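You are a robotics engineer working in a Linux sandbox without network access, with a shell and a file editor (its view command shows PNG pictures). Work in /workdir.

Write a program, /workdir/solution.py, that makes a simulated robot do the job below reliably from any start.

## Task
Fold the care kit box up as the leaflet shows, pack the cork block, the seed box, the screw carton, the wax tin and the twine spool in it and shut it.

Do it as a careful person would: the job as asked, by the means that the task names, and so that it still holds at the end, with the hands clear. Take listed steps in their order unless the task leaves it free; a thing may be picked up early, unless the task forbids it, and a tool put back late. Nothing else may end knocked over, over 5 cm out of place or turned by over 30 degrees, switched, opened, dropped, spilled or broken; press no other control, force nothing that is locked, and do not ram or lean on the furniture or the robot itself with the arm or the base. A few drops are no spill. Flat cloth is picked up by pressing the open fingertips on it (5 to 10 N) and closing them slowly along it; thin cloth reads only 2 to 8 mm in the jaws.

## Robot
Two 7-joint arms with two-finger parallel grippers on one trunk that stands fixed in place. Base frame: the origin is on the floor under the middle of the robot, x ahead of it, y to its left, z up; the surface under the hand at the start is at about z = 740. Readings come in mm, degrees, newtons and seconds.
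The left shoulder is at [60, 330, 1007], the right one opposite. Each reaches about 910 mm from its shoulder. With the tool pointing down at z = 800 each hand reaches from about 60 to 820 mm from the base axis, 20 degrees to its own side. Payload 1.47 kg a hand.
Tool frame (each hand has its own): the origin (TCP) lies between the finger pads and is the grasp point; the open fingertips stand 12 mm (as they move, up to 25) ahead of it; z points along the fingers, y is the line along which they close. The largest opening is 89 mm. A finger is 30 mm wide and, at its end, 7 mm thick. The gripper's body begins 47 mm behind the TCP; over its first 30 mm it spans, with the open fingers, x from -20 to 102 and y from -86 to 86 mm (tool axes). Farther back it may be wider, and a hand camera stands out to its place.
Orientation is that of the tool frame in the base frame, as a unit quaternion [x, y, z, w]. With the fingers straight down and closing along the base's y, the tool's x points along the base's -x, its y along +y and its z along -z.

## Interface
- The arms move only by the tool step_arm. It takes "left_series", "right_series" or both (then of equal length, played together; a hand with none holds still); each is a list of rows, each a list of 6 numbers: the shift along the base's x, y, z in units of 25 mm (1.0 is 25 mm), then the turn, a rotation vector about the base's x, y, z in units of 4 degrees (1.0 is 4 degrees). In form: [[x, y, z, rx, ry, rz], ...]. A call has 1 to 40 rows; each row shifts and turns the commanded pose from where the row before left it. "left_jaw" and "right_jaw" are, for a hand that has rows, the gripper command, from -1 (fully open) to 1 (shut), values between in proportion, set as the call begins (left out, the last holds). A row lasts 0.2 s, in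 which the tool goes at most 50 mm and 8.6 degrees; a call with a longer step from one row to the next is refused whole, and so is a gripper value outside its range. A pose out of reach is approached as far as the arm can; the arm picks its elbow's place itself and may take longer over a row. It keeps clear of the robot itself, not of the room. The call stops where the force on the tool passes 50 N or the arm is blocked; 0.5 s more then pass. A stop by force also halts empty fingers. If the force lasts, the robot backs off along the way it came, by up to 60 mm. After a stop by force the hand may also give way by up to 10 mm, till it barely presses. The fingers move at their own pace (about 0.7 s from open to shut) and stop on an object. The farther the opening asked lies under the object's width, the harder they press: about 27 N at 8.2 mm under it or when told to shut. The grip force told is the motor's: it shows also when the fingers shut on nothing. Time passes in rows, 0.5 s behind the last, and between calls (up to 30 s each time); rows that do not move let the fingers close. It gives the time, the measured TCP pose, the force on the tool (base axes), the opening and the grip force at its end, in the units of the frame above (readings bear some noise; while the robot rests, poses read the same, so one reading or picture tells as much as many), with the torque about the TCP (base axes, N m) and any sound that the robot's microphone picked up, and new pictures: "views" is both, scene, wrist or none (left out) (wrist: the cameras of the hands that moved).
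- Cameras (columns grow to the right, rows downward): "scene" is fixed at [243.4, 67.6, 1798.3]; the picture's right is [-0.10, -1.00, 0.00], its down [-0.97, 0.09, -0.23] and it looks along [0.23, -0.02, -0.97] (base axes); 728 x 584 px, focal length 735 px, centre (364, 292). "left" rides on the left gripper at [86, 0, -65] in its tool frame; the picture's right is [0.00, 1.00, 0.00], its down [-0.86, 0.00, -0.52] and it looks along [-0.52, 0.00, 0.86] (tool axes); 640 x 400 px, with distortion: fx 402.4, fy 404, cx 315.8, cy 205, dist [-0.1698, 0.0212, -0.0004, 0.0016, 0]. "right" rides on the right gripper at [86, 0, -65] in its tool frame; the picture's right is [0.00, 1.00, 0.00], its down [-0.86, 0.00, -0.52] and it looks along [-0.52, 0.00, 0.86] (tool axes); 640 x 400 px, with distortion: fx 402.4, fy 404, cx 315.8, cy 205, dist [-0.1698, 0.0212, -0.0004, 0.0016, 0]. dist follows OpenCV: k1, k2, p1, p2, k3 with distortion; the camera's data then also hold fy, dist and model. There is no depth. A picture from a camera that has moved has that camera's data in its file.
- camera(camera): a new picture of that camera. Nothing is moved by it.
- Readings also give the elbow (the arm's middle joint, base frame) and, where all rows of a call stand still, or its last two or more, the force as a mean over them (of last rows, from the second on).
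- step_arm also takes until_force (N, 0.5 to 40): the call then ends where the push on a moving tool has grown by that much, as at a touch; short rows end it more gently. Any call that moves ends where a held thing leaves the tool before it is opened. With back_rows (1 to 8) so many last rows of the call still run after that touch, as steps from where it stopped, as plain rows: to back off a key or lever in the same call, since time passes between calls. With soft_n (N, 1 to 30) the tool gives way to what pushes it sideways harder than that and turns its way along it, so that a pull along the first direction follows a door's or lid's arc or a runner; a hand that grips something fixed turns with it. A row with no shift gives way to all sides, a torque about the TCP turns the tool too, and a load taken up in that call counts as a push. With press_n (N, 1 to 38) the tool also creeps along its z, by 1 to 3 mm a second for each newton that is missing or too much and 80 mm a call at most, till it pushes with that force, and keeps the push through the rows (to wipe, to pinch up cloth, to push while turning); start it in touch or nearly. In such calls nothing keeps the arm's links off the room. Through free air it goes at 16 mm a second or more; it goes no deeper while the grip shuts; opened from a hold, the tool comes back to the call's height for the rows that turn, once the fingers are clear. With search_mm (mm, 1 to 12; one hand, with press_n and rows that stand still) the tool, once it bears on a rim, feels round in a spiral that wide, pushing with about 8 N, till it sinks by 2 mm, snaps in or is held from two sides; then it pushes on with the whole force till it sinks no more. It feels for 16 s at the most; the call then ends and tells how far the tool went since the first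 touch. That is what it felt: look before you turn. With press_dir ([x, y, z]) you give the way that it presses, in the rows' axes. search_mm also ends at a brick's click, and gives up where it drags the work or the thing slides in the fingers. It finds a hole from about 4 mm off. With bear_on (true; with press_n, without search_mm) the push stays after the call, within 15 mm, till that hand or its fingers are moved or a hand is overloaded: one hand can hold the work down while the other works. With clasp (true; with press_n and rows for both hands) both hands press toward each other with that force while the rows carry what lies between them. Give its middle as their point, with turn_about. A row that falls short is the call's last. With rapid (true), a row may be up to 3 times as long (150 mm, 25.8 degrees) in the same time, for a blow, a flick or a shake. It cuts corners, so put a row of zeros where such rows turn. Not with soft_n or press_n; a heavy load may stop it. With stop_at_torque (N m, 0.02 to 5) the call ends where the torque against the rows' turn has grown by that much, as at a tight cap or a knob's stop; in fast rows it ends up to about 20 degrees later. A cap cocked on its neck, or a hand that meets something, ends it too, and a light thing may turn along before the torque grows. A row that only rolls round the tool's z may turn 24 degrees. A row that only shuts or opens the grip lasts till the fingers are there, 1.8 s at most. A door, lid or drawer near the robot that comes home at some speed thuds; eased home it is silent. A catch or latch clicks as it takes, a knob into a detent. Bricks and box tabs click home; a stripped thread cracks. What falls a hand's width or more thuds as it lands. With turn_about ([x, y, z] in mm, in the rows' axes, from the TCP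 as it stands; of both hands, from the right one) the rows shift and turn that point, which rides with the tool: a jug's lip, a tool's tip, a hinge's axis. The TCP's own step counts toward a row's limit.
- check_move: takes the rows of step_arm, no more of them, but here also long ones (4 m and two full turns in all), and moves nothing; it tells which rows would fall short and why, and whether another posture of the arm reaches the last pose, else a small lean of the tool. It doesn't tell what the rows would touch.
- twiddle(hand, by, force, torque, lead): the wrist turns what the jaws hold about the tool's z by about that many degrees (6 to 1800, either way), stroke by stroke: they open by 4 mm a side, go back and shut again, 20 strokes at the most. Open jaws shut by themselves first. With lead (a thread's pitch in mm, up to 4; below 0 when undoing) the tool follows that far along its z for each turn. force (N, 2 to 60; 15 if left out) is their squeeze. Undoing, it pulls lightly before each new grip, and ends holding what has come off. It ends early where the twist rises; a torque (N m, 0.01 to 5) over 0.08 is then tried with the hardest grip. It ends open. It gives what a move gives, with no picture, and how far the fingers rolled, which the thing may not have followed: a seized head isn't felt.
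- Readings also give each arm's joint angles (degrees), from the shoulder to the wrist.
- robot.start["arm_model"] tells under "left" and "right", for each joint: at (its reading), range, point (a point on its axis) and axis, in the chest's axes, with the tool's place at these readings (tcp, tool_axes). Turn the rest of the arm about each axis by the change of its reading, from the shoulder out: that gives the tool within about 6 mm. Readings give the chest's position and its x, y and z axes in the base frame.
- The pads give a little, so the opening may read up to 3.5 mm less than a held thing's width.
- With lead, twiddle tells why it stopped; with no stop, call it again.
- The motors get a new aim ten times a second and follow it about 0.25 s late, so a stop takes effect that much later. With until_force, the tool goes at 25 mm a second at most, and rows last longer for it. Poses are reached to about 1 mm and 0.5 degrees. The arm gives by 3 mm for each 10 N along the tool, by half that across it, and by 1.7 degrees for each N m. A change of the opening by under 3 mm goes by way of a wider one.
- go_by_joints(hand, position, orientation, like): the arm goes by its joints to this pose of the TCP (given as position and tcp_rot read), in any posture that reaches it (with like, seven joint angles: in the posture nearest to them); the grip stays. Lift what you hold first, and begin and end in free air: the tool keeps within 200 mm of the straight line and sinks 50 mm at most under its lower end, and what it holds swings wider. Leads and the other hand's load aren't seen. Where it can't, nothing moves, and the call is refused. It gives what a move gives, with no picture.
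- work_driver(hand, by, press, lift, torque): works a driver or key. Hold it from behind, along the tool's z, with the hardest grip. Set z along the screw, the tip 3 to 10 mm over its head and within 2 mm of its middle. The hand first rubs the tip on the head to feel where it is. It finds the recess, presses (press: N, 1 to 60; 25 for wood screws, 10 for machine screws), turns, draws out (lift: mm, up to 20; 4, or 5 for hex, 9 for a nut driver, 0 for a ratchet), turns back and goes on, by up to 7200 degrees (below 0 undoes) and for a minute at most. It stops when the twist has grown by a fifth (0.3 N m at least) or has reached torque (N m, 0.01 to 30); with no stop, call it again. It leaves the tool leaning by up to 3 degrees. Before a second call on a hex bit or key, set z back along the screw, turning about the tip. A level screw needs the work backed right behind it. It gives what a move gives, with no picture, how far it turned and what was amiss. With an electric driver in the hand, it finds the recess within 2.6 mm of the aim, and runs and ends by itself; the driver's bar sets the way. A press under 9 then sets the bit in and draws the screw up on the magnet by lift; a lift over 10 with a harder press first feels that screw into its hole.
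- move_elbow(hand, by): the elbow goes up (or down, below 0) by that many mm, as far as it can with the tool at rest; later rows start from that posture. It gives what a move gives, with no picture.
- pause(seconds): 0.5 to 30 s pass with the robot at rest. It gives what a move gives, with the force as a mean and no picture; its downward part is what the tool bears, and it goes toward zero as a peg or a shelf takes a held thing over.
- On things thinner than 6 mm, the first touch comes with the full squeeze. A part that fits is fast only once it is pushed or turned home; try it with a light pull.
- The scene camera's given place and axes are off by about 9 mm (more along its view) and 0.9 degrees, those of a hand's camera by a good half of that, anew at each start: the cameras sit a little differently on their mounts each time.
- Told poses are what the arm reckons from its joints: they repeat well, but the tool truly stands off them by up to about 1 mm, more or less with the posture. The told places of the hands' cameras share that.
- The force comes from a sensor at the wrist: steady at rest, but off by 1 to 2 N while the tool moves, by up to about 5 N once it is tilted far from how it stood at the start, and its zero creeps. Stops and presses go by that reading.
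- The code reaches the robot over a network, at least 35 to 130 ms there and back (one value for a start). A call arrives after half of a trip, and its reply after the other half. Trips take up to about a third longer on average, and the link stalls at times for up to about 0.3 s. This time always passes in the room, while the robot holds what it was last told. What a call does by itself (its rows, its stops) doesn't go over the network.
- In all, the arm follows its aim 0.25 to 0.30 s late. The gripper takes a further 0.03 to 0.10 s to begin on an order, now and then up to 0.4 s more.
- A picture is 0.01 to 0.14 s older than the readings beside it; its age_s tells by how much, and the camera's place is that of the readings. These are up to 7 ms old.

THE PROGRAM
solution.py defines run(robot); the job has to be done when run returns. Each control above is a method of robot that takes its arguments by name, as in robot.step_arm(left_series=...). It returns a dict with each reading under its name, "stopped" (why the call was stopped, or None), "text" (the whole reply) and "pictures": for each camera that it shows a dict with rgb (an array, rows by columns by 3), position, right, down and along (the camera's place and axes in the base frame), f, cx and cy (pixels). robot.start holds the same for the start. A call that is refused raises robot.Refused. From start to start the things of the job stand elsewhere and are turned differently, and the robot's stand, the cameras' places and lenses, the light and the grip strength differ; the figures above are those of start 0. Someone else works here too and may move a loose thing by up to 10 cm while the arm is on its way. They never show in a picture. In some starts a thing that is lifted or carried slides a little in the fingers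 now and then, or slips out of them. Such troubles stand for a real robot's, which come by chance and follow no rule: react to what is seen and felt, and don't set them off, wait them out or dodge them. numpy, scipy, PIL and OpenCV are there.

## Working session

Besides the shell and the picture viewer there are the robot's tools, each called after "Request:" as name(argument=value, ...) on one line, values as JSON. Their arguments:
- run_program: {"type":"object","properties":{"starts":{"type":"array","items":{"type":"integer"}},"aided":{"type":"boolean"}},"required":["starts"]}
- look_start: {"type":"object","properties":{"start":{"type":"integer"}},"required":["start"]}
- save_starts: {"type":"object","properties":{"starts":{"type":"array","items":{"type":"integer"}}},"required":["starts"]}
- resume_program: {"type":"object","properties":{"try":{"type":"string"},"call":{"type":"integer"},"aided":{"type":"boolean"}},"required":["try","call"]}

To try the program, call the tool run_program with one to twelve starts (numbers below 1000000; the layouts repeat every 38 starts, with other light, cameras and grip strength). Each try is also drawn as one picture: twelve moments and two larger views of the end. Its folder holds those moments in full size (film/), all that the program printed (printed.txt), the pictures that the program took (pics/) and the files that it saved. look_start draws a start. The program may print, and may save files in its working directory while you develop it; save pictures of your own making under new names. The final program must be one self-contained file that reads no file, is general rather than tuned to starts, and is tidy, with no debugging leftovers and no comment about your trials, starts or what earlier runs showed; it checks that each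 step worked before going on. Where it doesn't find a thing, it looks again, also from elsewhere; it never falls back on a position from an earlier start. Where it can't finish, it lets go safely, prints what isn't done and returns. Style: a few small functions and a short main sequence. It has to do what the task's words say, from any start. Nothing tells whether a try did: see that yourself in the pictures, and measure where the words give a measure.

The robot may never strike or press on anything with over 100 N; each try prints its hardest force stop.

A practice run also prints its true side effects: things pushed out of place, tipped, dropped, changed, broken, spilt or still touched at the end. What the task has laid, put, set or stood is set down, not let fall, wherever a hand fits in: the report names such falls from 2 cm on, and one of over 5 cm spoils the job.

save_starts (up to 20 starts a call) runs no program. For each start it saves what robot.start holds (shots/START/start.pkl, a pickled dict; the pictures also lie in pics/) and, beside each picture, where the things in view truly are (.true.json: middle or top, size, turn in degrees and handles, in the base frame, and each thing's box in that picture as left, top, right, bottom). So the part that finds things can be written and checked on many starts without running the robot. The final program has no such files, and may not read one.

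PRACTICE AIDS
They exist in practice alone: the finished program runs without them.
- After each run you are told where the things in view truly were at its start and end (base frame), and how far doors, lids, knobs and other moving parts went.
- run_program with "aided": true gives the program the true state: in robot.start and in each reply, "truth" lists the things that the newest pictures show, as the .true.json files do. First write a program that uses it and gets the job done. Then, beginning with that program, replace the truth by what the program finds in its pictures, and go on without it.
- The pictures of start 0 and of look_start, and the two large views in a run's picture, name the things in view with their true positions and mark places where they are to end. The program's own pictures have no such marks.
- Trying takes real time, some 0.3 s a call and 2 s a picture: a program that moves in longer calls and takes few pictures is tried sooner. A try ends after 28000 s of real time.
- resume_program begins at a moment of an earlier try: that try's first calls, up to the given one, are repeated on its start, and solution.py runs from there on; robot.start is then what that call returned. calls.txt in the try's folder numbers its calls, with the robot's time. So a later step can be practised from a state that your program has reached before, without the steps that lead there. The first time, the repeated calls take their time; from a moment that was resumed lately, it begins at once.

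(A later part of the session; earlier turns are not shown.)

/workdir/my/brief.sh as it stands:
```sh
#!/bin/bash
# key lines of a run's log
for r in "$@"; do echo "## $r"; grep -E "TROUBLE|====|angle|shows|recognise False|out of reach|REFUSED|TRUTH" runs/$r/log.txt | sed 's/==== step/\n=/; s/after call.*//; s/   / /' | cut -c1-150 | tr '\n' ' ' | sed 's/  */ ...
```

Request:
run_program(starts=[9,13,23,4,7,12,15,18], aided=true)

```text
start 9: the program ran to its end; ended at 724 s after 373 calls; force stops 0; side effects: none; picture: runs/058_start9/film.png
truly, at the start (base frame, mm): care kit box middle [617.0, -219.0, 741.0], turned -110.0 degrees; cork block middle [610.0, 144.0, 763.0], turned -98.0 degrees; care kit box inside top [618.0, -219.0, 743.0], turned -110.0 degrees; seed box middle [707.0, 174.0, 762.0], turned -97.0 degrees; screw carton middle [687.0, 80.0, 765.0], turned -106.0 degrees; wax tin middle [530.0, 207.0, 763.0], turned -101.0 degrees; twine spool middle [513.0, 113.0, 767.0], turned -101.0 degrees; goods board middle [608.0, 144.0, 746.0], turned -101.0 degrees; care kit box inner wall middle [480.0, -169.0, 741.0], turned to 0.0 degrees (shut 90.0, open 0.0); care kit box wall top middle [503.0, -178.0, 741.0], turned to -0.0 degrees (shut 90.0, open 0.0); care kit box front wall middle [527.0, -186.0, 741.0], turned to -0.0 degrees (shut 90.0, open 0.0); care kit box right front ear middle [483.0, -301.0, 741.0], turned to -0.0 degrees (shut 90.0, open 0.0); care kit box left front ear middle [567.0, -70.0, 741.0], turned to -0.0 degrees (shut 90.0, open 0.0); care kit box right side middle [575.0, -335.0, 741.0], turned to 0.0 degrees (shut 90.0, open 0.0); care kit box left side middle [659.0, -103.0, 741.0],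 turned to 0.0 degrees (shut 90.0, open 0.0); care kit box back wall middle [707.0, -252.0, 741.0], turned to -0.0 degrees (shut 90.0, open 0.0)
truly, at the end (base frame, mm): care kit box middle [495.0, -150.0, 741.0], turned -90.0 degrees; cork block middle [472.0, -206.0, 754.0], turned 179.0 degrees; care kit box inside top [496.0, -150.0, 743.0], turned -90.0 degrees; seed box middle [476.0, -148.0, 753.0], turned 180.0 degrees; screw carton middle [470.0, -93.0, 756.0], turned 0.0 degrees; wax tin middle [533.0, -163.0, 754.0], turned -141.0 degrees; twine spool middle [536.0, -96.0, 758.0], turned -131.0 degrees; care kit box right lid wing middle [497.0, -247.0, 766.0], turned to 89.0 degrees (shut 90.0, open 0.0); care kit box right side middle [494.0, -252.0, 763.0], turned to 89.3 degrees (shut 90.0, open 0.0); care kit box right back ear middle [565.0, -228.0, 763.0], turned to 89.5 degrees (shut 90.0, open 0.0); care kit box lid middle [500.0, -150.0, 782.0], turned to 92.2 degrees (shut 90.0, open 0.0); care kit box wall top middle [423.0, -149.0, 785.0], turned to 85.6 degrees (shut 90.0, open 0.0); care kit box lid flap middle [431.0, -149.0, 763.0], turned to 88.0 degrees (shut 90.0, open 0.0); care kit box inner wall middle [427.0, -149.0, 764.0], turned to 93.4 degrees (shut 90.0, open 0.0); care kit box front wall middle [420.0, -149.0, 763.0], turned to 89.3 degrees (shut 90.0, open 0.0); care kit box back wall middle [569.0, -150.0, 763.0], turned to 89.6 degrees (shut 90.0, open 0.0)
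truly, parts that move: care kit box inner wall turns from 90 (shut) to 0 (open) degrees: 0 at the start, 0 to 108.7 on the way, 93.4 at the end; care kit box wall top turns from 90 (shut) to 0 (open) degrees: -0 at the start, -0 to 127.9 on the way, 85.6 at the end; care kit box front wall turns from 90 (shut) to 0 (open) degrees: -0 at the start, -0 to 90.6 on the way, 89.3 at the end; care kit box right front ear turns from 90 (shut) to 0 (open) degrees: -0 at the start, -22.9 to 146.9 on the way, 89.5 at the end; care kit box left front ear turns from 90 (shut) to 0 (open) degrees: -0 at the start, -23 to 149.5 on the way, 89.5 at the end; care kit box right side turns from 90 (shut) to 0 (open) degrees: 0 at the start, 0 to 144.3 on the way, 89.3 at the end; care kit box left side turns from 90 (shut) to 0 (open) degrees: 0 at the start, -0.2 to 144.3 on the way, 88.9 at the end; care kit box back wall turns from 90 (shut) to 0 (open) degrees: -0 at the start, -0.2 to 90.6 on the way, 89.6 at the end
The box is folded, packed and shut.

start 13: the program ran to its end; ended at 322 s after 176 calls; force stops 0; side effects: none; picture: runs/058_start13/film.png
truly, at the start (base frame, mm): care kit box middle [586.0, -117.0, 741.0], turned -65.0 degrees; cork block middle [585.0, 235.0, 763.0], turned 165.0 degrees; care kit box inside top [587.0, -117.0, 743.0], turned -65.0 degrees; seed box middle [602.0, 135.0, 762.0], turned 166.0 degrees; screw carton middle [512.0, 166.0, 765.0], turned 157.0 degrees; wax tin middle [658.0, 306.0, 763.0], turned 162.0 degrees; twine spool middle [567.0, 336.0, 767.0], turned 162.0 degrees; care kit box left front ear middle [445.0, -47.0, 741.0], turned to 0.0 degrees (shut 90.0, open 0.0); care kit box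 inner wall middle [454.0, -179.0, 741.0], turned to -0.0 degrees (shut 90.0, open 0.0); care kit box wall top middle [476.0, -169.0, 741.0], turned to -0.0 degrees (shut 90.0, open 0.0); care kit box left side middle [533.0, -6.0, 741.0], turned to 0.0 degrees (shut 90.0, open 0.0); care kit box front wall middle [499.0, -158.0, 741.0], turned to -0.0 degrees (shut 90.0, open 0.0); goods board middle [585.0, 237.0, 746.0], turned 162.0 degrees; care kit box left back ear middle [620.0, 34.0, 741.0], turned to 0.0 degrees (shut 90.0, open 0.0); care kit box right front ear middle [549.0, -270.0, 741.0], turned to -0.0 degrees (shut 90.0, open 0.0); care kit box back wall middle [672.0, -77.0, 741.0], turned to -0.0 degrees (shut 90.0, open 0.0)
truly, at the end (base frame, mm): care kit box middle [483.0, -146.0, 741.0], turned -84.0 degrees; cork block middle [585.0, 235.0, 763.0], turned 165.0 degrees; care kit box inside top [484.0, -145.0, 743.0], turned -84.0 degrees; seed box middle [602.0, 135.0, 762.0], turned 166.0 degrees; screw carton middle [512.0, 166.0, 765.0], turned 157.0 degrees; wax tin middle [658.0, 306.0, 763.0], turned 162.0 degrees; twine spool middle [567.0, 336.0, 767.0], turned 162.0 degrees; care kit box left back ear middle [547.0, -57.0, 767.0], turned to 85.6 degrees (shut 90.0, open 0.0); care kit box right side middle [493.0, -250.0, 763.0], turned to 80.6 degrees (shut 90.0, open 0.0); care kit box left side middle [472.0, -40.0, 763.0], turned to 78.5 degrees (shut 90.0, open 0.0); care kit box right front ear middle [416.0, -231.0, 767.0], turned to 80.1 degrees (shut 90.0, open 0.0); care kit box right back ear middle [564.0, -219.0, 767.0], turned to 84.2 degrees (shut 90.0, open 0.0); care kit box left front ear middle [401.0, -74.0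, 768.0], turned to 82.3 degrees (shut 90.0, open 0.0); care kit box back wall middle [578.0, -136.0, 742.0], turned to 0.0 degrees (shut 90.0, open 0.0); care kit box left lid wing middle [659.0, -14.0, 742.0], turned to 0.0 degrees (shut 90.0, open 0.0); care kit box front wall middle [387.0, -155.0, 741.0], turned to -0.9 degrees (shut 90.0, open 0.0)
truly, parts that move: care kit box left front ear turns from 90 (shut) to 0 (open) degrees: 0 at the start, -17.5 to 148.2 on the way, 82.3 at the end; care kit box inner wall turns from 90 (shut) to 0 (open) degrees: -0 at the start, -0.2 to -0 on the way, 0 at the end; care kit box wall top turns from 90 (shut) to 0 (open) degrees: -0 at the start, -0.6 to -0 on the way, -0.2 at the end; care kit box left side turns from 90 (shut) to 0 (open) degrees: 0 at the start, 0 to 142.3 on the way, 78.5 at the end; care kit box front wall turns from 90 (shut) to 0 (open) degrees: -0 at the start, -1.8 to -0 on the way, -0.9 at the end; care kit box left back ear turns from 90 (shut) to 0 (open) degrees: 0 at the start, -17.5 to 154 on the way, 85.6 at the end; care kit box right front ear turns from 90 (shut) to 0 (open) degrees: -0 at the start, -23.3 to 144.4 on the way, 80.1 at the end; care kit box back wall turns from 90 (shut) to 0 (open) degrees: -0 at the start, -0 to 0.3 on the way, 0 at the end
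Stopped: the inner wall doesn't come up. Not done: creasing the front wall; locking the front wall; folding the right wing; folding the flap; folding the left wing; raising the back wall; packing the cork block; packing the seed box; packing the screw carton; packing the wax tin; packing the twine spool; shutting the lid.

start 23: the program ran to its end; ended at 726 s after 374 calls; force stops 0; side effects: none; picture: runs/058_start23/film.png
truly, at the start (base frame, mm): care kit box middle [570.0, -20.0, 741.0], turned -110.0 degrees; cork block middle [553.0, 329.0, 763.0], turned 3.0 degrees; care kit box inside top [571.0, -20.0, 743.0], turned -110.0 degrees; seed box middle [504.0, 418.0, 762.0], turned 4.0 degrees; screw carton middle [600.0, 417.0, 765.0], turned -5.0 degrees; wax tin middle [505.0, 238.0, 763.0], turned 0.0 degrees; twine spool middle [601.0, 239.0, 767.0], turned 0.0 degrees; care kit box front wall middle [479.0, 12.0, 741.0], turned to -0.0 degrees (shut 90.0, open 0.0); care kit box wall top middle [456.0, 21.0, 741.0], turned to -0.0 degrees (shut 90.0, open 0.0); care kit box inner wall middle [433.0, 29.0, 741.0], turned to 0.0 degrees (shut 90.0, open 0.0); care kit box right front ear middle [436.0, -103.0, 741.0], turned to -0.0 degrees (shut 90.0, open 0.0); care kit box left front ear middle [519.0, 129.0, 741.0], turned to -0.0 degrees (shut 90.0, open 0.0); care kit box right side middle [528.0, -136.0, 741.0], turned to 0.0 degrees (shut 90.0, open 0.0); goods board middle [553.0, 327.0, 746.0], turned 0.0 degrees; care kit box left side middle [611.0, 96.0, 741.0], turned to 0.0 degrees (shut 90.0, open 0.0); care kit box back wall middle [660.0, -52.0, 741.0], turned to -0.0 degrees (shut 90.0, open 0.0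)
truly, at the end (base frame, mm): care kit box middle [471.0, -142.0, 741.0], turned -90.0 degrees; cork block middle [449.0, -197.0, 754.0], turned 0.0 degrees; care kit box inside top [473.0, -142.0, 743.0], turned -90.0 degrees; seed box middle [452.0, -139.0, 753.0], turned 179.0 degrees; screw carton middle [449.0, -82.0, 756.0], turned -1.0 degrees; wax tin middle [512.0, -154.0, 754.0], turned -41.0 degrees; twine spool middle [511.0, -86.0, 758.0], turned -50.0 degrees; care kit box right lid wing middle [474.0, -239.0, 765.0], turned to 88.7 degrees (shut 90.0, open 0.0); care kit box right side middle [471.0, -243.0, 763.0], turned to 89.4 degrees (shut 90.0, open 0.0); care kit box right back ear middle [542.0, -219.0, 763.0], turned to 89.5 degrees (shut 90.0, open 0.0); care kit box lid middle [477.0, -142.0, 781.0], turned to 92.6 degrees (shut 90.0, open 0.0); care kit box wall top middle [400.0, -141.0, 785.0], turned to 85.0 degrees (shut 90.0, open 0.0); care kit box inner wall middle [404.0, -141.0, 764.0], turned to 94.0 degrees (shut 90.0, open 0.0); care kit box lid flap middle [408.0, -141.0, 761.0], turned to 87.6 degrees (shut 90.0, open 0.0); care kit box back wall middle [546.0, -142.0, 763.0], turned to 90.0 degrees (shut 90.0, open 0.0); care kit box front wall middle [397.0, -141.0, 763.0], turned to 89.3 degrees (shut 90.0, open 0.0)
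truly, parts that move: care kit box front wall turns from 90 (shut) to 0 (open) degrees: -0 at the start, -0.1 to 90.4 on the way, 89.3 at the end; care kit box wall top turns from 90 (shut) to 0 (open) degrees: -0 at the start, -0 to 128 on the way, 85 at the end; care kit box inner wall turns from 90 (shut) to 0 (open) degrees: 0 at the start, 0 to 108.9 on the way, 94 at the end; care kit box right front ear turns from 90 (shut) to 0 (open) degrees: -0 at the start, -25.6 to 147.8 on the way, 89.5 at the end; care kit box left front ear turns from 90 (shut) to 0 (open) degrees: -0 at the start, -19.3 to 150.8 on the way, 89.5 at the end; care kit box right side turns from 90 (shut) to 0 (open) degrees: 0 at the start, -0.1 to 145.3 on the way, 89.4 at the end; care kit box left side turns from 90 (shut) to 0 (open) degrees: 0 at the start, 0 to 143 on the way, 88.8 at the end; care kit box back wall turns from 90 (shut) to 0 (open) degrees: -0 at the start, -0.2 to 90.6 on the way, 90 at the end
The box is folded, packed and shut.

start 4: the program ran to its end; ended at 715 s after 382 calls; force stops 0; side effects: none; picture: runs/058_start4/film.png
truly, at the start (base frame, mm): care kit box middle [501.0, -241.0, 741.0], turned -85.0 degrees; cork block middle [542.0, 221.0, 763.0], turned -90.0 degrees; care kit box inside top [503.0, -241.0, 743.0], turned -85.0 degrees; seed box middle [634.0, 265.0, 762.0], turned -89.0 degrees; screw carton middle [628.0, 170.0, 765.0], turned -98.0 degrees; wax tin middle [454.0, 273.0, 763.0], turned -93.0 degrees; twine spool middle [450.0, 178.0, 767.0], turned -93.0 degrees; goods board middle [540.0, 222.0, 746.0], turned -93.0 degrees; care kit box left front ear middle [392.0, -128.0, 741.0], turned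 to -0.0 degrees (shut 90.0, open 0.0); care kit box front wall middle [406.0, -250.0, 741.0], turned to -0.0 degrees (shut 90.0, open 0.0); care kit box left side middle [490.0, -118.0, 741.0], turned to 0.0 degrees (shut 90.0, open 0.0); care kit box wall top middle [381.0, -252.0, 741.0], turned to -0.0 degrees (shut 90.0, open 0.0); care kit box inner wall middle [357.0, -254.0, 741.0], turned to -0.0 degrees (shut 90.0, open 0.0); care kit box left back ear middle [584.0, -109.0, 741.0], turned to 0.0 degrees (shut 90.0, open 0.0); care kit box back wall middle [597.0, -232.0, 741.0], turned to -0.0 degrees (shut 90.0, open 0.0); care kit box right front ear middle [415.0, -372.0, 741.0], turned to -0.0 degrees (shut 90.0, open 0.0)
truly, at the end (base frame, mm): care kit box middle [471.0, -138.0, 741.0], turned -90.0 degrees; cork block middle [448.0, -196.0, 754.0], turned -180.0 degrees; care kit box inside top [473.0, -138.0, 743.0], turned -90.0 degrees; seed box middle [446.0, -135.0, 753.0], turned -180.0 degrees; screw carton middle [447.0, -80.0, 756.0], turned -180.0 degrees; wax tin middle [509.0, -149.0, 754.0], turned -142.0 degrees; twine spool middle [513.0, -82.0, 758.0], turned -123.0 degrees; care kit box right lid wing middle [474.0, -235.0, 765.0], turned to 87.4 degrees (shut 90.0, open 0.0); care kit box right side middle [471.0, -239.0, 763.0], turned to 89.3 degrees (shut 90.0, open 0.0); care kit box right back ear middle [542.0, -215.0, 763.0], turned to 89.5 degrees (shut 90.0, open 0.0); care kit box lid middle [476.0, -138.0, 782.0], turned to 92.2 degrees (shut 90.0, open 0.0); care kit box wall top middle [400.0, -138.0, 785.0], turned to 85.1 degrees (shut 90.0, open 0.0); care kit box inner wall middle [404.0, -138.0, 764.0], turned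 to 93.9 degrees (shut 90.0, open 0.0); care kit box lid flap middle [407.0, -138.0, 762.0], turned to 88.0 degrees (shut 90.0, open 0.0); care kit box back wall middle [545.0, -137.0, 763.0], turned to 90.0 degrees (shut 90.0, open 0.0); care kit box front wall middle [396.0, -138.0, 763.0], turned to 89.3 degrees (shut 90.0, open 0.0)
truly, parts that move: care kit box left front ear turns from 90 (shut) to 0 (open) degrees: -0 at the start, -22.5 to 150.2 on the way, 89.5 at the end; care kit box front wall turns from 90 (shut) to 0 (open) degrees: -0 at the start, -0 to 90.5 on the way, 89.3 at the end; care kit box left side turns from 90 (shut) to 0 (open) degrees: 0 at the start, -0.2 to 144.1 on the way, 88.8 at the end; care kit box wall top turns from 90 (shut) to 0 (open) degrees: -0 at the start, -0 to 128.4 on the way, 85.1 at the end; care kit box inner wall turns from 90 (shut) to 0 (open) degrees: -0 at the start, -0 to 108.8 on the way, 93.9 at the end; care kit box left back ear turns from 90 (shut) to 0 (open) degrees: 0 at the start, -22.5 to 151.4 on the way, 84.3 at the end; care kit box back wall turns from 90 (shut) to 0 (open) degrees: -0 at the start, -0.2 to 90.6 on the way, 90 at the end; care kit box right front ear turns from 90 (shut) to 0 (open) degrees: -0 at the start, -22.3 to 150.1 on the way, 89.5 at the end
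The box is folded, packed and shut.

start 7: the program ran to its end; ended at 361 s after 198 calls; force stops 1, the hardest at 50 N; side effects: none; picture: runs/058_start7/film.png
truly, at the start (base frame, mm): care kit box middle [592.0, -252.0, 741.0], turned -107.0 degrees; cork block middle [515.0, 141.0, 763.0], turned 167.0 degrees; care kit box inside top [594.0, -253.0, 743.0], turned -107.0 degrees; seed box middle [537.0, 42.0, 762.0], turned 168.0 degrees; screw carton middle [445.0, 69.0, 765.0], turned 159.0 degrees; wax tin middle [585.0, 215.0, 763.0], turned 164.0 degrees; twine spool middle [493.0, 241.0, 767.0], turned 164.0 degrees; care kit leaflet middle [793.0, 147.0, 873.0], turned -96.0 degrees; goods board middle [515.0, 143.0, 746.0], turned 164.0 degrees; care kit box inner wall middle [454.0, -210.0, 741.0], turned to 0.0 degrees (shut 90.0, open 0.0); care kit box wall top middle [477.0, -217.0, 741.0], turned to -0.0 degrees (shut 90.0, open 0.0); care kit box front wall middle [501.0, -224.0, 741.0], turned to -0.0 degrees (shut 90.0, open 0.0); care kit box left front ear middle [535.0, -106.0, 741.0], turned to -0.0 degrees (shut 90.0, open 0.0); care kit box left side middle [628.0, -134.0, 741.0], turned to 0.0 degrees (shut 90.0, open 0.0); care kit box right front ear middle [463.0, -341.0, 741.0], turned to -0.0 degrees (shut 90.0, open 0.0); care kit box left back ear middle [719.0, -162.0, 741.0], turned to 0.0 degrees (shut 90.0, open 0.0)
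truly, at the end (base frame, mm): care kit box middle [516.0, -205.0, 742.0], turned -87.0 degrees; cork block middle [515.0, 141.0, 763.0], turned 167.0 degrees; care kit box inside top [517.0, -205.0, 743.0], turned -87.0 degrees; seed box middle [537.0, 42.0, 762.0], turned 168.0 degrees; screw carton middle [445.0, 69.0, 765.0], turned 159.0 degrees; twine spool middle [493.0, 241.0, 767.0], turned 164.0 degrees; care kit box left lid wing middle [698.0, -81.0, 742.0], turned to -0.1 degrees (shut 90.0, open 0.0); care kit box right lid wing middle [711.0, -307.0, 742.0], turned to 0.0 degrees (shut 90.0, open 0.0); care kit box left back ear middle [584.0, -121.0, 766.0], turned to 83.3 degrees (shut 90.0, open 0.0); care kit box right back ear middle [594.0, -280.0, 766.0], turned to 82.9 degrees (shut 90.0, open 0.0); care kit box lid middle [702.0, -194.0, 742.0], turned to 0.0 degrees (shut 90.0, open 0.0); care kit box lid flap middle [788.0, -189.0, 742.0], turned to 0.2 degrees (shut 90.0, open 0.0); care kit box back wall middle [611.0, -199.0, 742.0], turned to -0.0 degrees (shut 90.0, open 0.0); care kit box left side middle [510.0, -101.0, 763.0], turned to 83.4 degrees (shut 90.0, open 0.0); care kit box right side middle [522.0, -309.0, 763.0], turned to 83.4 degrees (shut 90.0, open 0.0); care kit leaflet middle [799.0, 147.0, 873.0], turned -95.0 degrees
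truly, parts that move: care kit box inner wall turns from 90 (shut) to 0 (open) degrees: 0 at the start, 0 to 10.9 on the way, 5.3 at the end; care kit box wall top turns from 90 (shut) to 0 (open) degrees: -0 at the start, -0 to 129.1 on the way, 68.4 at the end; care kit box front wall turns from 90 (shut) to 0 (open) degrees: -0 at the start, -0 to 88.7 on the way, 51.1 at the end; care kit box left front ear turns from 90 (shut) to 0 (open) degrees: -0 at the start, -22.9 to 145.3 on the way, 81.9 at the end; care kit box left side turns from 90 (shut) to 0 (open) degrees: 0 at the start, -0.2 to 144.2 on the way, 83.4 at the end; care kit box right front ear turns from 90 (shut) to 0 (open) degrees: -0 at the start, -22.8 to 150.5 on the way, 83.8 at the end; care kit box left back ear turns from 90 (shut) to 0 (open) degrees: 0 at the start, -22.8 to 150.7 on the way, 83.3 at the end; care kit box right side turns from 90 (shut) to 0 (open) degrees: 0 at the start, 0 to 144.2 on the way, 83.4 at the end
Stopped: stopped in row 8 (left hand): the force on the tool passed its limit at 50 N (the readings are from after the stop); the commanded pose is now the measured one. Not done: locking the front wall; folding the right wing; folding the flap; folding the left wing; raising the back wall; packing the cork block; packing the seed box; packing the screw carton; packing the wax tin; packing the twine spool; shutting the lid.

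start 12: the program ran to its end; ended at 705 s after 391 calls; force stops 0; side effects: none; picture: runs/058_start12/film.png
truly, at the start (base frame, mm): care kit box middle [464.0, -236.0, 741.0], turned -106.0 degrees; cork block middle [522.0, 90.0, 763.0], turned -1.0 degrees; care kit box inside top [466.0, -236.0, 743.0], turned -106.0 degrees; seed box middle [480.0, 183.0, 762.0], turned 0.0 degrees; screw carton middle [576.0, 175.0, 765.0], turned -9.0 degrees; wax tin middle [469.0, 3.0, 763.0], turned -4.0 degrees; twine spool middle [564.0, -3.0, 767.0], turned -4.0 degrees; care kit box front wall middle [372.0, -209.0, 741.0], turned to -0.0 degrees (shut 90.0, open 0.0); goods board middle [522.0, 88.0, 746.0], turned -4.0 degrees; care kit box wall top middle [348.0, -202.0, 741.0], turned to -0.0 degrees (shut 90.0, open 0.0); care kit box inner wall middle [325.0, -196.0, 741.0], turned to -0.0 degrees (shut 90.0, open 0.0); care kit box right front ear middle [336.0, -327.0, 741.0], turned to -0.0 degrees (shut 90.0, open 0.0); care kit box left front ear middle [404.0, -91.0, 741.0], turned to -0.0 degrees (shut 90.0, open 0.0); care kit box right side middle [430.0, -354.0, 741.0], turned to 0.0 degrees (shut 90.0, open 0.0); care kit box left side middle [498.0, -118.0, 741.0], turned to 0.0 degrees (shut 90.0, open 0.0); care kit box back wall middle [556.0, -263.0, 741.0], turned to -0.0 degrees (shut 90.0, open 0.0)
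truly, at the end (base frame, mm): care kit box middle [468.0, -223.0, 741.0], turned -91.0 degrees; cork block middle [443.0, -278.0, 754.0], turned -2.0 degrees; care kit box inside top [470.0, -223.0, 743.0], turned -91.0 degrees; seed box middle [446.0, -222.0, 753.0], turned -1.0 degrees; screw carton middle [446.0, -164.0, 756.0], turned -1.0 degrees; wax tin middle [506.0, -234.0, 754.0], turned -27.0 degrees; twine spool middle [510.0, -170.0, 758.0], turned -25.0 degrees; care kit box right lid wing middle [469.0, -320.0, 767.0], turned to 88.2 degrees (shut 90.0, open 0.0); care kit box right side middle [467.0, -324.0, 763.0], turned to 89.2 degrees (shut 90.0, open 0.0); care kit box right back ear middle [538.0, -301.0, 763.0], turned to 89.7 degrees (shut 90.0, open 0.0); care kit box lid middle [473.0, -223.0, 783.0], turned to 91.0 degrees (shut 90.0, open 0.0); care kit box wall top middle [397.0, -222.0, 785.0], turned to 84.7 degrees (shut 90.0, open 0.0); care kit box lid flap middle [404.0, -222.0, 764.0], turned to 89.3 degrees (shut 90.0, open 0.0); care kit box inner wall middle [401.0, -222.0, 764.0], turned to 94.3 degrees (shut 90.0, open 0.0); care kit box back wall middle [542.0, -223.0, 763.0], turned to 90.2 degrees (shut 90.0, open 0.0); care kit box front wall middle [394.0, -222.0, 763.0], turned to 89.3 degrees (shut 90.0, open 0.0)
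truly, parts that move: care kit box front wall turns from 90 (shut) to 0 (open) degrees: -0 at the start, -0 to 90.5 on the way, 89.3 at the end; care kit box wall top turns from 90 (shut) to 0 (open) degrees: -0 at the start, -0 to 126.5 on the way, 84.7 at the end; care kit box inner wall turns from 90 (shut) to 0 (open) degrees: -0 at the start, -0 to 109.2 on the way, 94.3 at the end; care kit box right front ear turns from 90 (shut) to 0 (open) degrees: -0 at the start, -21 to 148.5 on the way, 89.5 at the end; care kit box left front ear turns from 90 (shut) to 0 (open) degrees: -0 at the start, -21.9 to 149.1 on the way, 89.5 at the end; care kit box right side turns from 90 (shut) to 0 (open) degrees: 0 at the start, 0 to 143.6 on the way, 89.2 at the end; care kit box left side turns from 90 (shut) to 0 (open) degrees: 0 at the start, 0 to 143.9 on the way, 88.8 at the end; care kit box back wall turns from 90 (shut) to 0 (open) degrees: -0 at the start, -0.2 to 90.6 on the way, 90.2 at the end
The box is folded, packed and shut.

start 15: the program ran to its end; ended at 741 s after 393 calls; force stops 0; side effects: none; picture: runs/058_start15/film.png
truly, at the start (base frame, mm): care kit box middle [590.0, -150.0, 741.0], turned -113.0 degrees; cork block middle [583.0, 214.0, 763.0], turned 14.0 degrees; care kit box inside top [592.0, -150.0, 743.0], turned -113.0 degrees; seed box middle [518.0, 293.0, 762.0], turned 15.0 degrees; screw carton middle [613.0, 310.0, 765.0], turned 6.0 degrees; wax tin middle [553.0, 117.0, 763.0], turned 11.0 degrees; twine spool middle [647.0, 135.0, 767.0], turned 11.0 degrees; care kit box inner wall middle [456.0, -93.0, 741.0], turned to -0.0 degrees (shut 90.0, open 0.0); care kit box wall top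 middle [479.0, -103.0, 741.0], turned to -0.0 degrees (shut 90.0, open 0.0); care kit box front wall middle [502.0, -113.0, 741.0], turned to -0.0 degrees (shut 90.0, open 0.0); care kit box right front ear middle [452.0, -225.0, 741.0], turned to -0.0 degrees (shut 90.0, open 0.0); care kit box right side middle [542.0, -263.0, 741.0], turned to 0.0 degrees (shut 90.0, open 0.0); care kit box left front ear middle [547.0, 2.0, 741.0], turned to -0.0 degrees (shut 90.0, open 0.0); care kit box left side middle [638.0, -36.0, 741.0], turned to 0.0 degrees (shut 90.0, open 0.0); care kit box back wall middle [678.0, -187.0, 741.0], turned to -0.0 degrees (shut 90.0, open 0.0); care kit box right back ear middle [630.0, -300.0, 741.0], turned to 0.0 degrees (shut 90.0, open 0.0)
truly, at the end (base frame, mm): care kit box inside top [495.0, -139.0, 743.0], turned -90.0 degrees; care kit box right lid wing middle [498.0, -236.0, 765.0], turned to 88.4 degrees (shut 90.0, open 0.0); care kit box right side middle [494.0, -241.0, 763.0], turned to 89.4 degrees (shut 90.0, open 0.0); care kit box right back ear middle [565.0, -216.0, 763.0], turned to 89.5 degrees (shut 90.0, open 0.0); care kit box lid middle [499.0, -139.0, 781.0], turned to 93.1 degrees (shut 90.0, open 0.0); care kit box wall top middle [423.0, -139.0, 785.0], turned to 85.4 degrees (shut 90.0, open 0.0); care kit box inner wall middle [427.0, -139.0, 764.0], turned to 93.7 degrees (shut 90.0, open 0.0); care kit box lid flap middle [430.0, -139.0, 761.0], turned to 86.9 degrees (shut 90.0, open 0.0); care kit box back wall middle [568.0, -138.0, 763.0], turned to 89.5 degrees (shut 90.0, open 0.0); care kit box front wall middle [419.0, -139.0, 763.0], turned to 89.3 degrees (shut 90.0, open 0.0); care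 kit box left side middle [493.0, -37.0, 763.0], turned to 89.4 degrees (shut 90.0, open 0.0); care kit box left lid wing middle [496.0, -41.0, 765.0], turned to 87.8 degrees (shut 90.0, open 0.0); purple t-shirt middle [565.0, -476.0, 766.0], its own corners (two of the hem, then the upper outer ends) [[477.0, -429.0, 742.0], [593.0, -547.0, 742.0], [612.0, -525.0, 756.0], [543.0, -402.0, 741.0]], the middle of its top edge [672.0, -541.0, 748.0], 20% lying open; goods board middle [583.0, 212.0, 746.0], turned 11.0 degrees; folded purple t-shirt middle [861.0, -483.0, 771.0], turned -89.0 degrees
truly, parts that move: care kit box inner wall turns from 90 (shut) to 0 (open) degrees: -0 at the start, -0 to 108.2 on the way, 93.7 at the end; care kit box wall top turns from 90 (shut) to 0 (open) degrees: -0 at the start, -0 to 128.5 on the way, 85.4 at the end; care kit box front wall turns from 90 (shut) to 0 (open) degrees: -0 at the start, -0.1 to 90.5 on the way, 89.3 at the end; care kit box right front ear turns from 90 (shut) to 0 (open) degrees: -0 at the start, -23 to 147.8 on the way, 89.5 at the end; care kit box right side turns from 90 (shut) to 0 (open) degrees: 0 at the start, 0 to 144.3 on the way, 89.4 at the end; care kit box left front ear turns from 90 (shut) to 0 (open) degrees: -0 at the start, -22 to 147.9 on the way, 89.5 at the end; care kit box left side turns from 90 (shut) to 0 (open) degrees: 0 at the start, -0.1 to 143.9 on the way, 89.4 at the end; care kit box back wall turns from 90 (shut) to 0 (open) degrees: -0 at the start, -0.2 to 90.6 on the way, 89.5 at the end
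The box is folded, packed and shut.

start 18: the program ran to its end; ended at 686 s after 363 calls; force stops 0; side effects: none; picture: runs/058_start18/film.png
truly, at the start (base frame, mm): care kit box middle [448.0, -209.0, 741.0], turned -80.0 degrees; cork block middle [512.0, 111.0, 763.0], turned 18.0 degrees; care kit box inside top [450.0, -209.0, 743.0], turned -80.0 degrees; seed box middle [442.0, 185.0, 762.0], turned 19.0 degrees; screw carton middle [535.0, 208.0, 765.0], turned 10.0 degrees; wax tin middle [489.0, 11.0, 763.0], turned 15.0 degrees; twine spool middle [582.0, 36.0, 767.0], turned 15.0 degrees; goods board middle [513.0, 109.0, 746.0], turned 15.0 degrees; care kit box left side middle [427.0, -88.0, 741.0], turned to 0.0 degrees (shut 90.0, open 0.0); care kit box front wall middle [354.0, -225.0, 741.0], turned to -0.0 degrees (shut 90.0, open 0.0); care kit box back wall middle [543.0, -193.0, 741.0], turned to -0.0 degrees (shut 90.0, open 0.0); care kit box left front ear middle [331.0, -104.0, 741.0], turned to -0.0 degrees (shut 90.0, open 0.0); care kit box left back ear middle [521.0, -72.0, 741.0], turned to 0.0 degrees (shut 90.0, open 0.0); care kit box wall top middle [329.0, -229.0, 741.0], turned to -0.0 degrees (shut 90.0, open 0.0); care kit box inner wall middle [305.0, -233.0, 741.0], turned to -0.0 degrees (shut 90.0, open 0.0); care kit box right side middle [469.0, -330.0, 741.0], turned to 0.0 degrees (shut 90.0, open 0.0)
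truly, at the end (base frame, mm): care kit box middle [471.0, -211.0, 741.0], turned -90.0 degrees; cork block middle [450.0, -269.0, 754.0], turned 1.0 degrees; care kit box inside top [472.0, -211.0, 743.0], turned -90.0 degrees; seed box middle [450.0, -210.0, 753.0], turned 1.0 degrees; screw carton middle [445.0, -155.0, 756.0], turned 1.0 degrees; wax tin middle [510.0, -224.0, 754.0], turned -6.0 degrees; twine spool middle [512.0, -157.0, 758.0], turned -10.0 degrees; care kit box right lid wing middle [474.0, -309.0, 765.0], turned to 87.5 degrees (shut 90.0, open 0.0); care kit box right side middle [471.0, -313.0, 763.0], turned to 89.4 degrees (shut 90.0, open 0.0); care kit box right back ear middle [542.0, -288.0, 763.0], turned to 89.5 degrees (shut 90.0, open 0.0); care kit box lid middle [476.0, -211.0, 782.0], turned to 92.5 degrees (shut 90.0, open 0.0); care kit box wall top middle [399.0, -212.0, 785.0], turned to 85.0 degrees (shut 90.0, open 0.0); care kit box inner wall middle [403.0, -212.0, 764.0], turned to 94.1 degrees (shut 90.0, open 0.0); care kit box lid flap middle [407.0, -212.0, 762.0], turned to 87.6 degrees (shut 90.0, open 0.0); care kit box back wall middle [545.0, -211.0, 763.0], turned to 89.8 degrees (shut 90.0, open 0.0); care kit box front wall middle [396.0, -212.0, 763.0], turned to 89.3 degrees (shut 90.0, open 0.0)
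truly, parts that move: care kit box left side turns from 90 (shut) to 0 (open) degrees: 0 at the start, 0 to 144.3 on the way, 88.8 at the end; care kit box front wall turns from 90 (shut) to 0 (open) degrees: -0 at the start, -0 to 90.6 on the way, 89.3 at the end; care kit box back wall turns from 90 (shut) to 0 (open) degrees: -0 at the start, -0.2 to 90.6 on the way, 89.8 at the end; care kit box left front ear turns from 90 (shut) to 0 (open) degrees: -0 at the start, -23.1 to 147.4 on the way, 89.5 at the end; care kit box left back ear turns from 90 (shut) to 0 (open) degrees: 0 at the start, -23.1 to 150.8 on the way, 89.5 at the end; care kit box wall top turns from 90 (shut) to 0 (open) degrees: -0 at the start, -0 to 127.7 on the way, 85 at the end; care kit box inner wall turns from 90 (shut) to 0 (open) degrees: -0 at the start, -0 to 108.7 on the way, 94.1 at the end; care kit box right side turns from 90 (shut) to 0 (open) degrees: 0 at the start, 0 to 143.2 on the way, 89.4 at the end
The box is folded, packed and shut.
```

```bash
cd /workdir; my/brief.sh 058_start{9,23,4,12,15,18} | grep -E "##|TROUBLE|False.*recog|reach" | cut -c1-250; sed -n '/==== step 6/,$p' runs/058_start13/log.txt | cut -c1-170 | head -42; echo; sed -n '/==== step 6/,$p' runs/058_start7/log.txt | cut -c1-190 | head -100
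```

```text
## 058_start9
## 058_start23
## 058_start4
7 locking the front wall shows True 5/5 TROUBLE Trouble("the right hand doesn't hold the box down") bear_on<bear_on<raise_front_wall<lock_front_wall shows False 0/5 shows True 14/14
## 058_start12
13 packing the seed box TROUBLE Trouble('the seed box has left the hand') carry<put<pack
## 058_start15
17 shutting the lid angle 95 shows False 13/26 TROUBLE Trouble("the lid doesn't stay shut") shut_lid recognise False err [0.6 0.1 0.4] agree 0.81 was off [0.6 0.1 0.4] angle 94 shows True 14/26 
## 058_start18
==== step 6 creasing the front wall after call 103 t 191.6 04:55:28
104 t193 ease_off<pin<crease_front_wall L [-2.8 71.9  8.3] F[ 0.4 -0.4 -0.2] g0.0
105 t195 pin<crease_front_wall L [48.4 71.6 66.1] F[ 0.2 -0.3  0.4] g0.0 R [  -0.8 -135.7  146.2] F[-0.2  0.2 -0.1] g0.0
106 t196 locate<confirm<pin R [   0.1 -134.9  146.1] F[-0.3  0.  -0.2] g0.0
107 look<locate<confirm PIC right box 479.0 -142.0 3.0 lbe=86 ls=79 lfe=82 rs=81 rbe=84 rfe=80
   recognise True err [-2.1  0.1 -0.3] agree 0.91 was off [-0.8 -0.7 -0.4]
108 t198 pin<crease_front_wall L [48.2 71.8  8.6] F[ 0.3 -0.4  0.4] g0.0
109 t200 press<bear_on<bear_on L [46.6 73.6  2.9] F[ 1.5  2.4 38.2] g0.0
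110 t201 locate<confirm<pin R [   0.1 -134.7  146. ] F[0. 0. 0.] g0.0
111 look<locate<confirm PIC right box 479.0 -142.0 3.0 lbe=86 ls=79 lfe=82 rs=81 rbe=84
   recognise True err [-1.9 -0.1 -0.3] agree 0.90 was off [-2.1  0.1 -0.3]
112 t205 crease_front_wall R [-183.7  -25.2   95.5] F[-0.2  0.1  0.1] g0.0
113 t206 pry_up<crease_front_wall R [-183.9  -25.2   17.7] F[-0.2  0.   0. ] g0.0
114 t208 pry_up<crease_front_wall R [-183.3  -25.3   -0.1] F[-0.1 -0.1  0. ] g0.0
115 t212 press<pry_up<crease_front_wall R [-160.1  -24.5   44.7] F[-0.1  0.  -0.1] g0.0
116 t216 crease_front_wall R [-91.1 -26.   33. ] F[-0.1  0.2  0. ] g0.0
117 t218 crease_front_wall R [-139.9  -39.5   89.9] F[-0.1 -0.1 -0.1] g0.0
118 t221 locate<crease_front_wall R [  -0.2 -135.8  146.5] F[0. 0. 0.] g0.0
119 look<locate<crease_front_wall PIC right box 481.0 -143.0 4.0 lbe=86 ls=79 lfe=82 rs=81 rbe=84 fw=-2
   recognise True err [-2.5 -0.3 -0.4] agree 0.82 was off [-3.8  1.1 -1.3]
   shows True 17/17
TROUBLE Trouble("the inner wall doesn't come up") crease_front_wall
120 t222 let_go<let_go R [  -3.7 -134.2  146.5] F[0.  0.1 0. ] g0.0
121 t224 ease_off<let_go<let_go L [45.8 73.7  3.7] F[ 0.7 -0.6  0.4] g0.0
122 t226 let_go<let_go L [ 47.1  74.2 147.1] F[ 0.5 -0.4  0.4] g0.0
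123 t227 pin<crease_front_wall L [47.4 72.3 65.5] F[0.3 0.1 0.7] g0.0 R [  -0.2 -134.9  145.7] F[ 0.1 -0.1 -0.1] g0.0
124 t228 locate<confirm<pin R [  -0.3 -134.8  145.7] F[-0.1  0.   0. ] g0.0
125 look<locate<confirm PIC right box 480.0 -143.0 4.0 lbe=86 ls=79 lfe=82 rs=81 rbe=84 rfe=80
   recognise True err [-2.2 -0.3 -0.4] agree 0.87 was off [-1.5 -0.3 -0.4]
126 t230 pin<crease_front_wall L [48.3 72.4  8.2] F[ 0.4 -0.3  0. ] g0.0
127 t233 press<bear_on<bear_on L [46.  73.7  2.6] F[ 1.3  3.2 37.7] g0.0
128 t234 locate<confirm<pin R [   0.3 -135.3  146.5] F[-0.1  0.   0. ] g0.0
129 look<locate<confirm PIC right box 480.0 -143.0 4.0 lbe=86 ls=79 lfe=82 rs=81 rbe=84 fw=-2
   recognise True err [-2.1  0.2 -0.5] agree 0.81 was off [-2.2 -0.3 -0.4]
130 t237 crease_front_wall R [-183.9  -23.9   95.4] F[-0.  -0.1  0.1] g0.0
131 t238 pry_up<crease_front_wall R [-183.   -25.3   18.7] F[-0.2 -0.1 -0.1] g0.0
132 t240 pry_up<crease_front_wall R [-184.6  -25.7   -1.1] F[-0.2 -0.1  0. ] g0.0
133 t244 press<pry_up<crease_front_wall R [-160.3  -25.5   43.8] F[-0.3 -0.1 -0.3] g0.0
134 t248 crease_front_wall R [-91.2 -25.4  32.9] F[-0.2  0.  -0.1] g0.0
135 t250 crease_front_wall R [-140.4  -39.7   89.8] F[-0.1 -0.1 -0.1] g0.0
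136 t253 locate<crease_front_wall R [   0.8 -135.   146.2] F[-0.4 -0.1  0.1] g0.0
137 look<locate<crease_front_wall PIC right box 482.0 -144.0 4.0 lbe=86 ls=79 lfe=82 rs=81 rbe=84 fw=-2

==== step 6 creasing the front wall after call 108 t 206.8 04:55:57
109 t208 ease_off<pin<crease_front_wall L [-2.  71.8  5.6] F[-0.3  0.1 -0.1] g0.0
110 t211 pin<crease_front_wall L [48.3 71.3 66.1] F[ 0.1 -0.  -0.3] g0.0 R [  -1.7 -135.1  146.4] F[-0.6 -0.3  0.3] g0.0
111 t212 locate<confirm<pin R [  -0.1 -135.5  146.9] F[-0.2 -0.4  0. ] g0.0
112 look<locate<confirm PIC right box 470.0 -206.0 0.0 lbe=84 ls=80 lfe=81 rs=80 rbe=83 rfe=84
   recognise True err [-0.9 -0.   0.1] agree 0.97 was off [-0.6 -0.1  0. ]
113 t213 pin<crease_front_wall L [48.6 72.   8.7] F[ 0.1 -0.2  0. ] g0.0
114 t216 press<bear_on<bear_on L [46.  73.9  2.1] F[ 1.6  2.8 36.7] g0.0
115 t217 locate<confirm<pin R [  -0.1 -134.9  145.9] F[-0.1 -0.6  0.6] g0.0
116 look<locate<confirm PIC right box 470.0 -206.0 0.0 lbe=84 ls=80 lfe=81 rs=80 rbe=83
   recognise True err [-1.   0.   0.1] agree 0.97 was off [-0.9 -0.   0.1]
117 t221 crease_front_wall R [-183.8  -25.3   95. ] F[ 0.1 -0.3  0. ] g0.0
118 t222 pry_up<crease_front_wall R [-184.1  -24.7   18. ] F[-0.1 -0.2 -0.2] g0.0
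119 t224 pry_up<crease_front_wall R [-183.6  -25.8   -1.4] F[-0.2 -0.2  0.1] g0.0
120 t228 press<pry_up<crease_front_wall R [-165.9  -26.8   42.1] F[-6.1 -3.4  0.7] g0.0
121 t232 crease_front_wall R [-87.8 -23.8  35.7] F[-1.1  0.   1.8] g0.0
122 t234 crease_front_wall R [-139.1  -40.3   89.1] F[-0.1 -0.2  0.1] g0.0
123 t237 locate<crease_front_wall R [  -0.4 -135.2  145.5] F[-0.1 -0.4  0. ] g0.0
124 look<locate<crease_front_wall PIC right box 471.0 -206.0 0.0 lbe=84 ls=80 lfe=81 rs=80 rbe=83 fw=3
   recognise True err [-0.8 -0.5  0.5] agree 0.96 was off [-2.   0.   0.1]
   shows False 3/17
==== step 7 locking the front wall after call 124 t 237.2 04:57:07
125 t239 ease_off<pin<raise_front_wall L [45.1 74.   2.9] F[-0.4  1.1  3.8] g0.0
126 t240 pin<raise_front_wall<lock_front_wall L [47.3 72.1 63.4] F[-0.4 -0.2 -0.3] g0.0 R [  60.  -130.4  146.1] F[-0.5 -0.1  0. ] g0.0
127 t241 locate<confirm<pin R [  59.8 -130.2  146.1] F[-0.2 -0.3 -0.2] g0.0
128 look<locate<confirm PIC right box 471.0 -206.0 0.0 lbe=84 ls=80 lfe=81 rbe=83 rs=80 fw=3
   recognise True err [-1.3 -0.8  0.5] agree 1.00 was off [-0.8 -0.5  0.5]
129 t243 pin<raise_front_wall<lock_front_wall L [48.9 72.6  7.8] F[ 0.2 -0.   0.1] g0.0
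130 t246 press<bear_on<bear_on L [46.9 73.   2.3] F[ 1.7  2.5 36.5] g0.0
131 t247 locate<confirm<pin R [  60.2 -130.1  145.9] F[ 0.1 -0.1  0.3] g0.0
132 look<locate<confirm PIC right box 471.0 -206.0 0.0 lbe=84 ls=80 lfe=81 rbe=83 fw=3 rs=80
   recognise True err [-1.2 -0.9  0.6] agree 1.00 was off [-1.3 -0.8  0.5]
133 t249 raise_front_wall<lock_front_wall R [-101.7  -53.5    0.9] F[-0.  -0.2  0. ] g88.4
134 t250 raise_front_wall<lock_front_wall R [-92.7 -54.2  -1.3] F[-1.9 -1.   2.8] g63.6
   shows True 5/5
135 t254 press<raise_front_wall<lock_front_wall R [-68.1 -56.2  25.8] F[-7.6 -2.9  1.9] g65.2
136 t256 raise_front_wall<lock_front_wall R [-42.2 -52.1  22.1] F[-4.4 -0.5  2.1] g64.8
137 t258 raise_front_wall<lock_front_wall R [-43.6 -53.8   7. ] F[-7.9 -3.5 23.6] g71.2
138 t261 press<bear_on<bear_on R [-42.4 -53.8   7.5] F[-6.6 -3.7 23.9] g69.6
139 t262 ease_off<locate<roll_inner_wall L [46.2 73.5  2.8] F[-0.4  0.8  2.5] g0.0
140 t264 locate<roll_inner_wall<lock_front_wall L [ 59.2 129.7 144.7] F[ 0.3 -0.2  0.2] g0.0
141 look<locate<roll_inner_wall PIC left box 473.0 -207.0 1.0 rfe=89 fw=84 iw=1 wt=53 rs=80 rbe=83 lfe=89 lbe=84
   recognise True err [-1.  -0.5  0.4] agree 1.00 was off [-3.2  0.1 -0.4]
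142 t267 roll_inner_wall<lock_front_wall L [-66.3 100.8  99. ] F[-0.3  0.8  0.5] g49.6
143 t268 roll_inner_wall<lock_front_wall L [-67.1  76.6  72.1] F[0.2 0.2 0.2] g49.6
144 t273 roll_inner_wall<lock_front_wall L [-65.7  76.2   5.2] F[5.8 0.2 6.6] g52.0
145 t274 roll_inner_wall<lock_front_wall L [-62.4  76.4   5.1] F[9.4 0.5 7. ] g42.8
146 t275 roll_inner_wall<lock_front_wall L [-64.5  76.5   4.8] F[11.7 -2.3  6.4] g42.8
147 t277 ease_off<pinch_tabs_home<lock_front_wall R [-50.3 -53.   -0.1] F[-2.1 -0.1  0.9] g64.0 !! stopped in row 3 (right hand): the held thing left the tool; the commanded pose is now the 
148 t278 pinch_tabs_home<lock_front_wall R [-64.3 -53.8   4.1] F[-0.5 -0.2  0.7] g42.0
149 t280 pinch_tabs_home<lock_front_wall L [-67.8  75.8   7.4] F[0.1 1.1 9.8] g41.2 R [-68.5 -53.7   4.3] F[ 0.9 -0.4  2.6] g42.0
150 t282 pinch_tabs_home<lock_front_wall L [-69.4  75.2   6.5] F[ 0.   0.8 11.2] g40.8 R [-69.8 -54.5   4.2] F[ 1.3 -2.2  0.3] g41.2
151 t283 pinch_tabs_home<lock_front_wall L [-69.7  75.9   5.9] F[ 0.2 -1.  11.8] g40.4 R [-69.8 -53.9   4.7] F[-0.4 -2.8 -0.2] g40.8
152 t285 pinch_tabs_home<lock_front_wall L [-68.6  75.6   7.6] F[-1.1 -1.  17.5] g39.2 R [-68.5 -53.5   6.2] F[-3.1 -1.5  3.2] g40.0
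153 t286 pinch_tabs_home<lock_front_wall L [-68.8  75.9   5.2] F[ 0.3 -3.4 15.1] g38.8 R [-68.7 -53.3   4.7] F[-0.7  3.2  0.9] g38.8
154 t288 pinch_tabs_home<lock_front_wall L [-70.5  76.4   5.6] F[-0.3 -3.  16.9] g28.8 R [-69.7 -53.6   7.6] F[-4.2  3.  10.2] g29.2
155 t291 pinch_tabs_home<lock_front_wall L [-70.   75.8   8.2] F[-0.4  0.2  0. ] g34.8 R [-69.5 -53.5   9.2] F[-0.2 -0.1  0.2] g34.4
156 t292 rise<pinch_tabs_home<lock_front_wall L [-71.9  84.4  50.8] F[-0.1 -0.2 -0.2] g34.4 R [-70.9 -55.   59.9] F[-0.1 -0.4 -0.2] g34.4
157 t295 lock_front_wall L [ -1.  189.6 146.6] F[ 0.1  0.2 -0.2] g34.4 R [  60.3 -130.1  145.9] F[-0.1  0.3  0. ] g34.4
158 t296 locate<lock_front_wall R [  60.3 -130.2  145.9] F[-0.3  0.   0.1] g0.0
159 look<locate<lock_front_wall PIC right box 490.0 -206.0 2.0 rbe=83 rs=69 ls=67 lfe=72 rfe=75 lbe=84 iw=3
   recognise True err [-1.1 -0.2  0.2] agree 1.00 was off [-18.1  -0.9  -0.6]
   shows False 3/14
TROUBLE Trouble("the tabs don't lock") lock_front_wall
160 t298 let_go<let_go R [  41.6 -131.5  145.9] F[-0.2 -0.2 -0.1] g0.0
161 t299 let_go<let_go L [-15.4 189.  146.6] F[ 0.   0.3 -0.3] g34.4
162 t301 pin<raise_front_wall<lock_front_wall L [48.7 71.9 66.8] F[-0.5  0.3  0.2] g0.0 R [  60.2 -130.   146.1] F[0.3 0.2 0. ] g0.0
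163 t302 locate<confirm<pin R [  60.  -130.1  146. ] F[0.  0.1 0. ] g0.0
164 look<locate<confirm PIC right box 490.0 -206.0 2.0 lbe=84 ls=67 lfe=72 rbe=83 iw=3 rs=69 fw=46
   recognise True err [-0.6 -0.7  0.3] agree 1.00 was off [-1.1 -0.2  0.2]
165 t304 pin<raise_front_wall<lock_front_wall L [47.8 72.7  8. ] F[-0.1  0.1  0.3] g0.0
166 t307 press<bear_on<bear_on L [45.8 74.2  2.4] F[ 2.6  2.3 37. ] g0.0
167 t308 locate<confirm<pin R [  60.  -130.1  146. ] F[-1.  -0.4 -0.2] g0.0
168 look<locate<confirm PIC right box 490.0 -206.0 2.0 lbe=84 ls=67 lfe=72 rbe=83 fw=46 iw=3 rs=69
   recognise True err [-0.7 -1.2  0.4] agree 1.00 was off [-0.6 -0.7  0.3]
169 t310 raise_front_wall<lock_front_wall R [-101.7  -53.3    2.2] F[0.4 1.6 1.4] g88.8
170 t312 raise_front_wall<lock_front_wall R [-93.  -54.7  -1.5] F[-0.4  0.2  3.5] g63.6
   shows False 2/5
171 t314 raise_front_wall<lock_front_wall R [-68.  -53.9  17.6] F[-0.7 -0.7  0.3] g63.6
172 t315 raise_front_wall<lock_front_wall R [-46.3 -54.2  20.8] F[-3.5 -0.5  2.1] g64.4
173 t317 raise_front_wall<lock_front_wall R [-43.9 -53.6   1.6] F[-4.2 -0.3  9.2] g66.0
174 t319 press<bear_on<bear_on R [-42.2 -53.5  -4.4] F[-2.4 -0.8 21.7] g67.2
175 t320 ease_off<locate<roll_inner_wall L [45.3 74.7  3.1] F[ 1.3 -1.   2.6] g0.0
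176 t323 locate<roll_inner_wall<lock_front_wall L [ 59.7 129.8 142.8] F[-0.1  0.3 -0.2] g0.0
177 look<locate<roll_inner_wall PIC left box 490.0 -207.0 2.0 rfe=109 fw=88 iw=3 wt=65 rs=75 rbe=83 lfe=109 lbe=84
   recognise True err [-0.7  0.2  0.4] agree 0.63 was off [-0.7 -0.2  0.4]
178 t325 roll_inner_wall<lock_front_wall L [-66.6 100.3  99.9] F[0.1 0.1 0.2] g50.4
179 t326 roll_inner_wall<lock_front_wall L [-67.1  76.5  72.5] F[0.  0.1 0.1] g50.4
180 t331 roll_inner_wall<lock_front_wall L [-67.5  77.    4.1] F[ 4.2 -0.5  4.9] g56.0
181 t332 roll_inner_wall<lock_front_wall L [-70.5  76.5   2.6] F[-2.5  1.2  6.7] g36.4
182 t334 roll_inner_wall<lock_front_wall L [-68.8  76.6   3. ] F[-1.5 -0.1  1.2] g34.0 R [-42.9 -54.3  -4.3] F[-3.4 -0.9 21.8] g66.8 !! stopped in row 3 (right hand): the held thing left the
183 t335 roll_inner_wall<lock_front_wall L [-67.8  76.6   3.2] F[-0.7 -0.7 -0.3] g34.0 R [-42.9 -54.3  -4.3] F[-3.2 -0.7 22. ] g66.8 !! stopped in row 3 (right hand): the held thing left the
184 t336 roll_inner_wall<lock_front_wall L [-67.6  76.8   3.2] F[-0.6 -0.9 -0.7] g34.0 R [-42.9 -54.3  -4.3] F[-3.3 -1.1 22. ] g66.8 !! stopped in row 3 (right hand): the held thing left the
185 t338 roll_inner_wall<lock_front_wall L [-67.4  76.9   3.2] F[-0.6 -0.5 -0.8] g34.0 R [-42.9 -54.3  -4.3] F[-3.5 -1.2 22.1] g66.8 !! stopped in row 3 (right hand): the held thing left the
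TROUBLE Trouble('stopped in row 3 (right hand): the held thing left the tool; the commanded pose is now the measured one') move<roll_inner_wall<lock_front_wall
186 t339 let_go<let_go L [-67.5  76.9   3.2] F[-0.  -0.3 -0.3] g34.0 R [-42.9 -54.3  -4.3] F[-3.2 -1.2 22. ] g66.8 !! stopped in row 1 (left hand): the force on the tool changed by as much a
187 t341 grip<let_go<let_go L [-66.3  75.8   8.6] F[-1.4  1.2  3.7] g50.4 R [-42.9 -54.3  -4.3] F[-3.1 -1.3 21.4] g66.8 !! stopped in row 1 (right hand): the held thing left the tool; the co
188 t343 let_go<let_go L [-66.8  76.4 142.8] F[ 0.3  0.1 -0.1] g46.4
189 t345 ease_off<let_go<let_go R [-41.2 -54.7   3. ] F[-0.8 -0.7  0.5] g64.4 !! stopped in row 3 (right hand): the held thing left the tool; the commanded pose is now the measured one
190 t347 let_go<let_go R [-43.3 -54.6 146. ] F[-0.2  0.2 -0.4] g64.0
```

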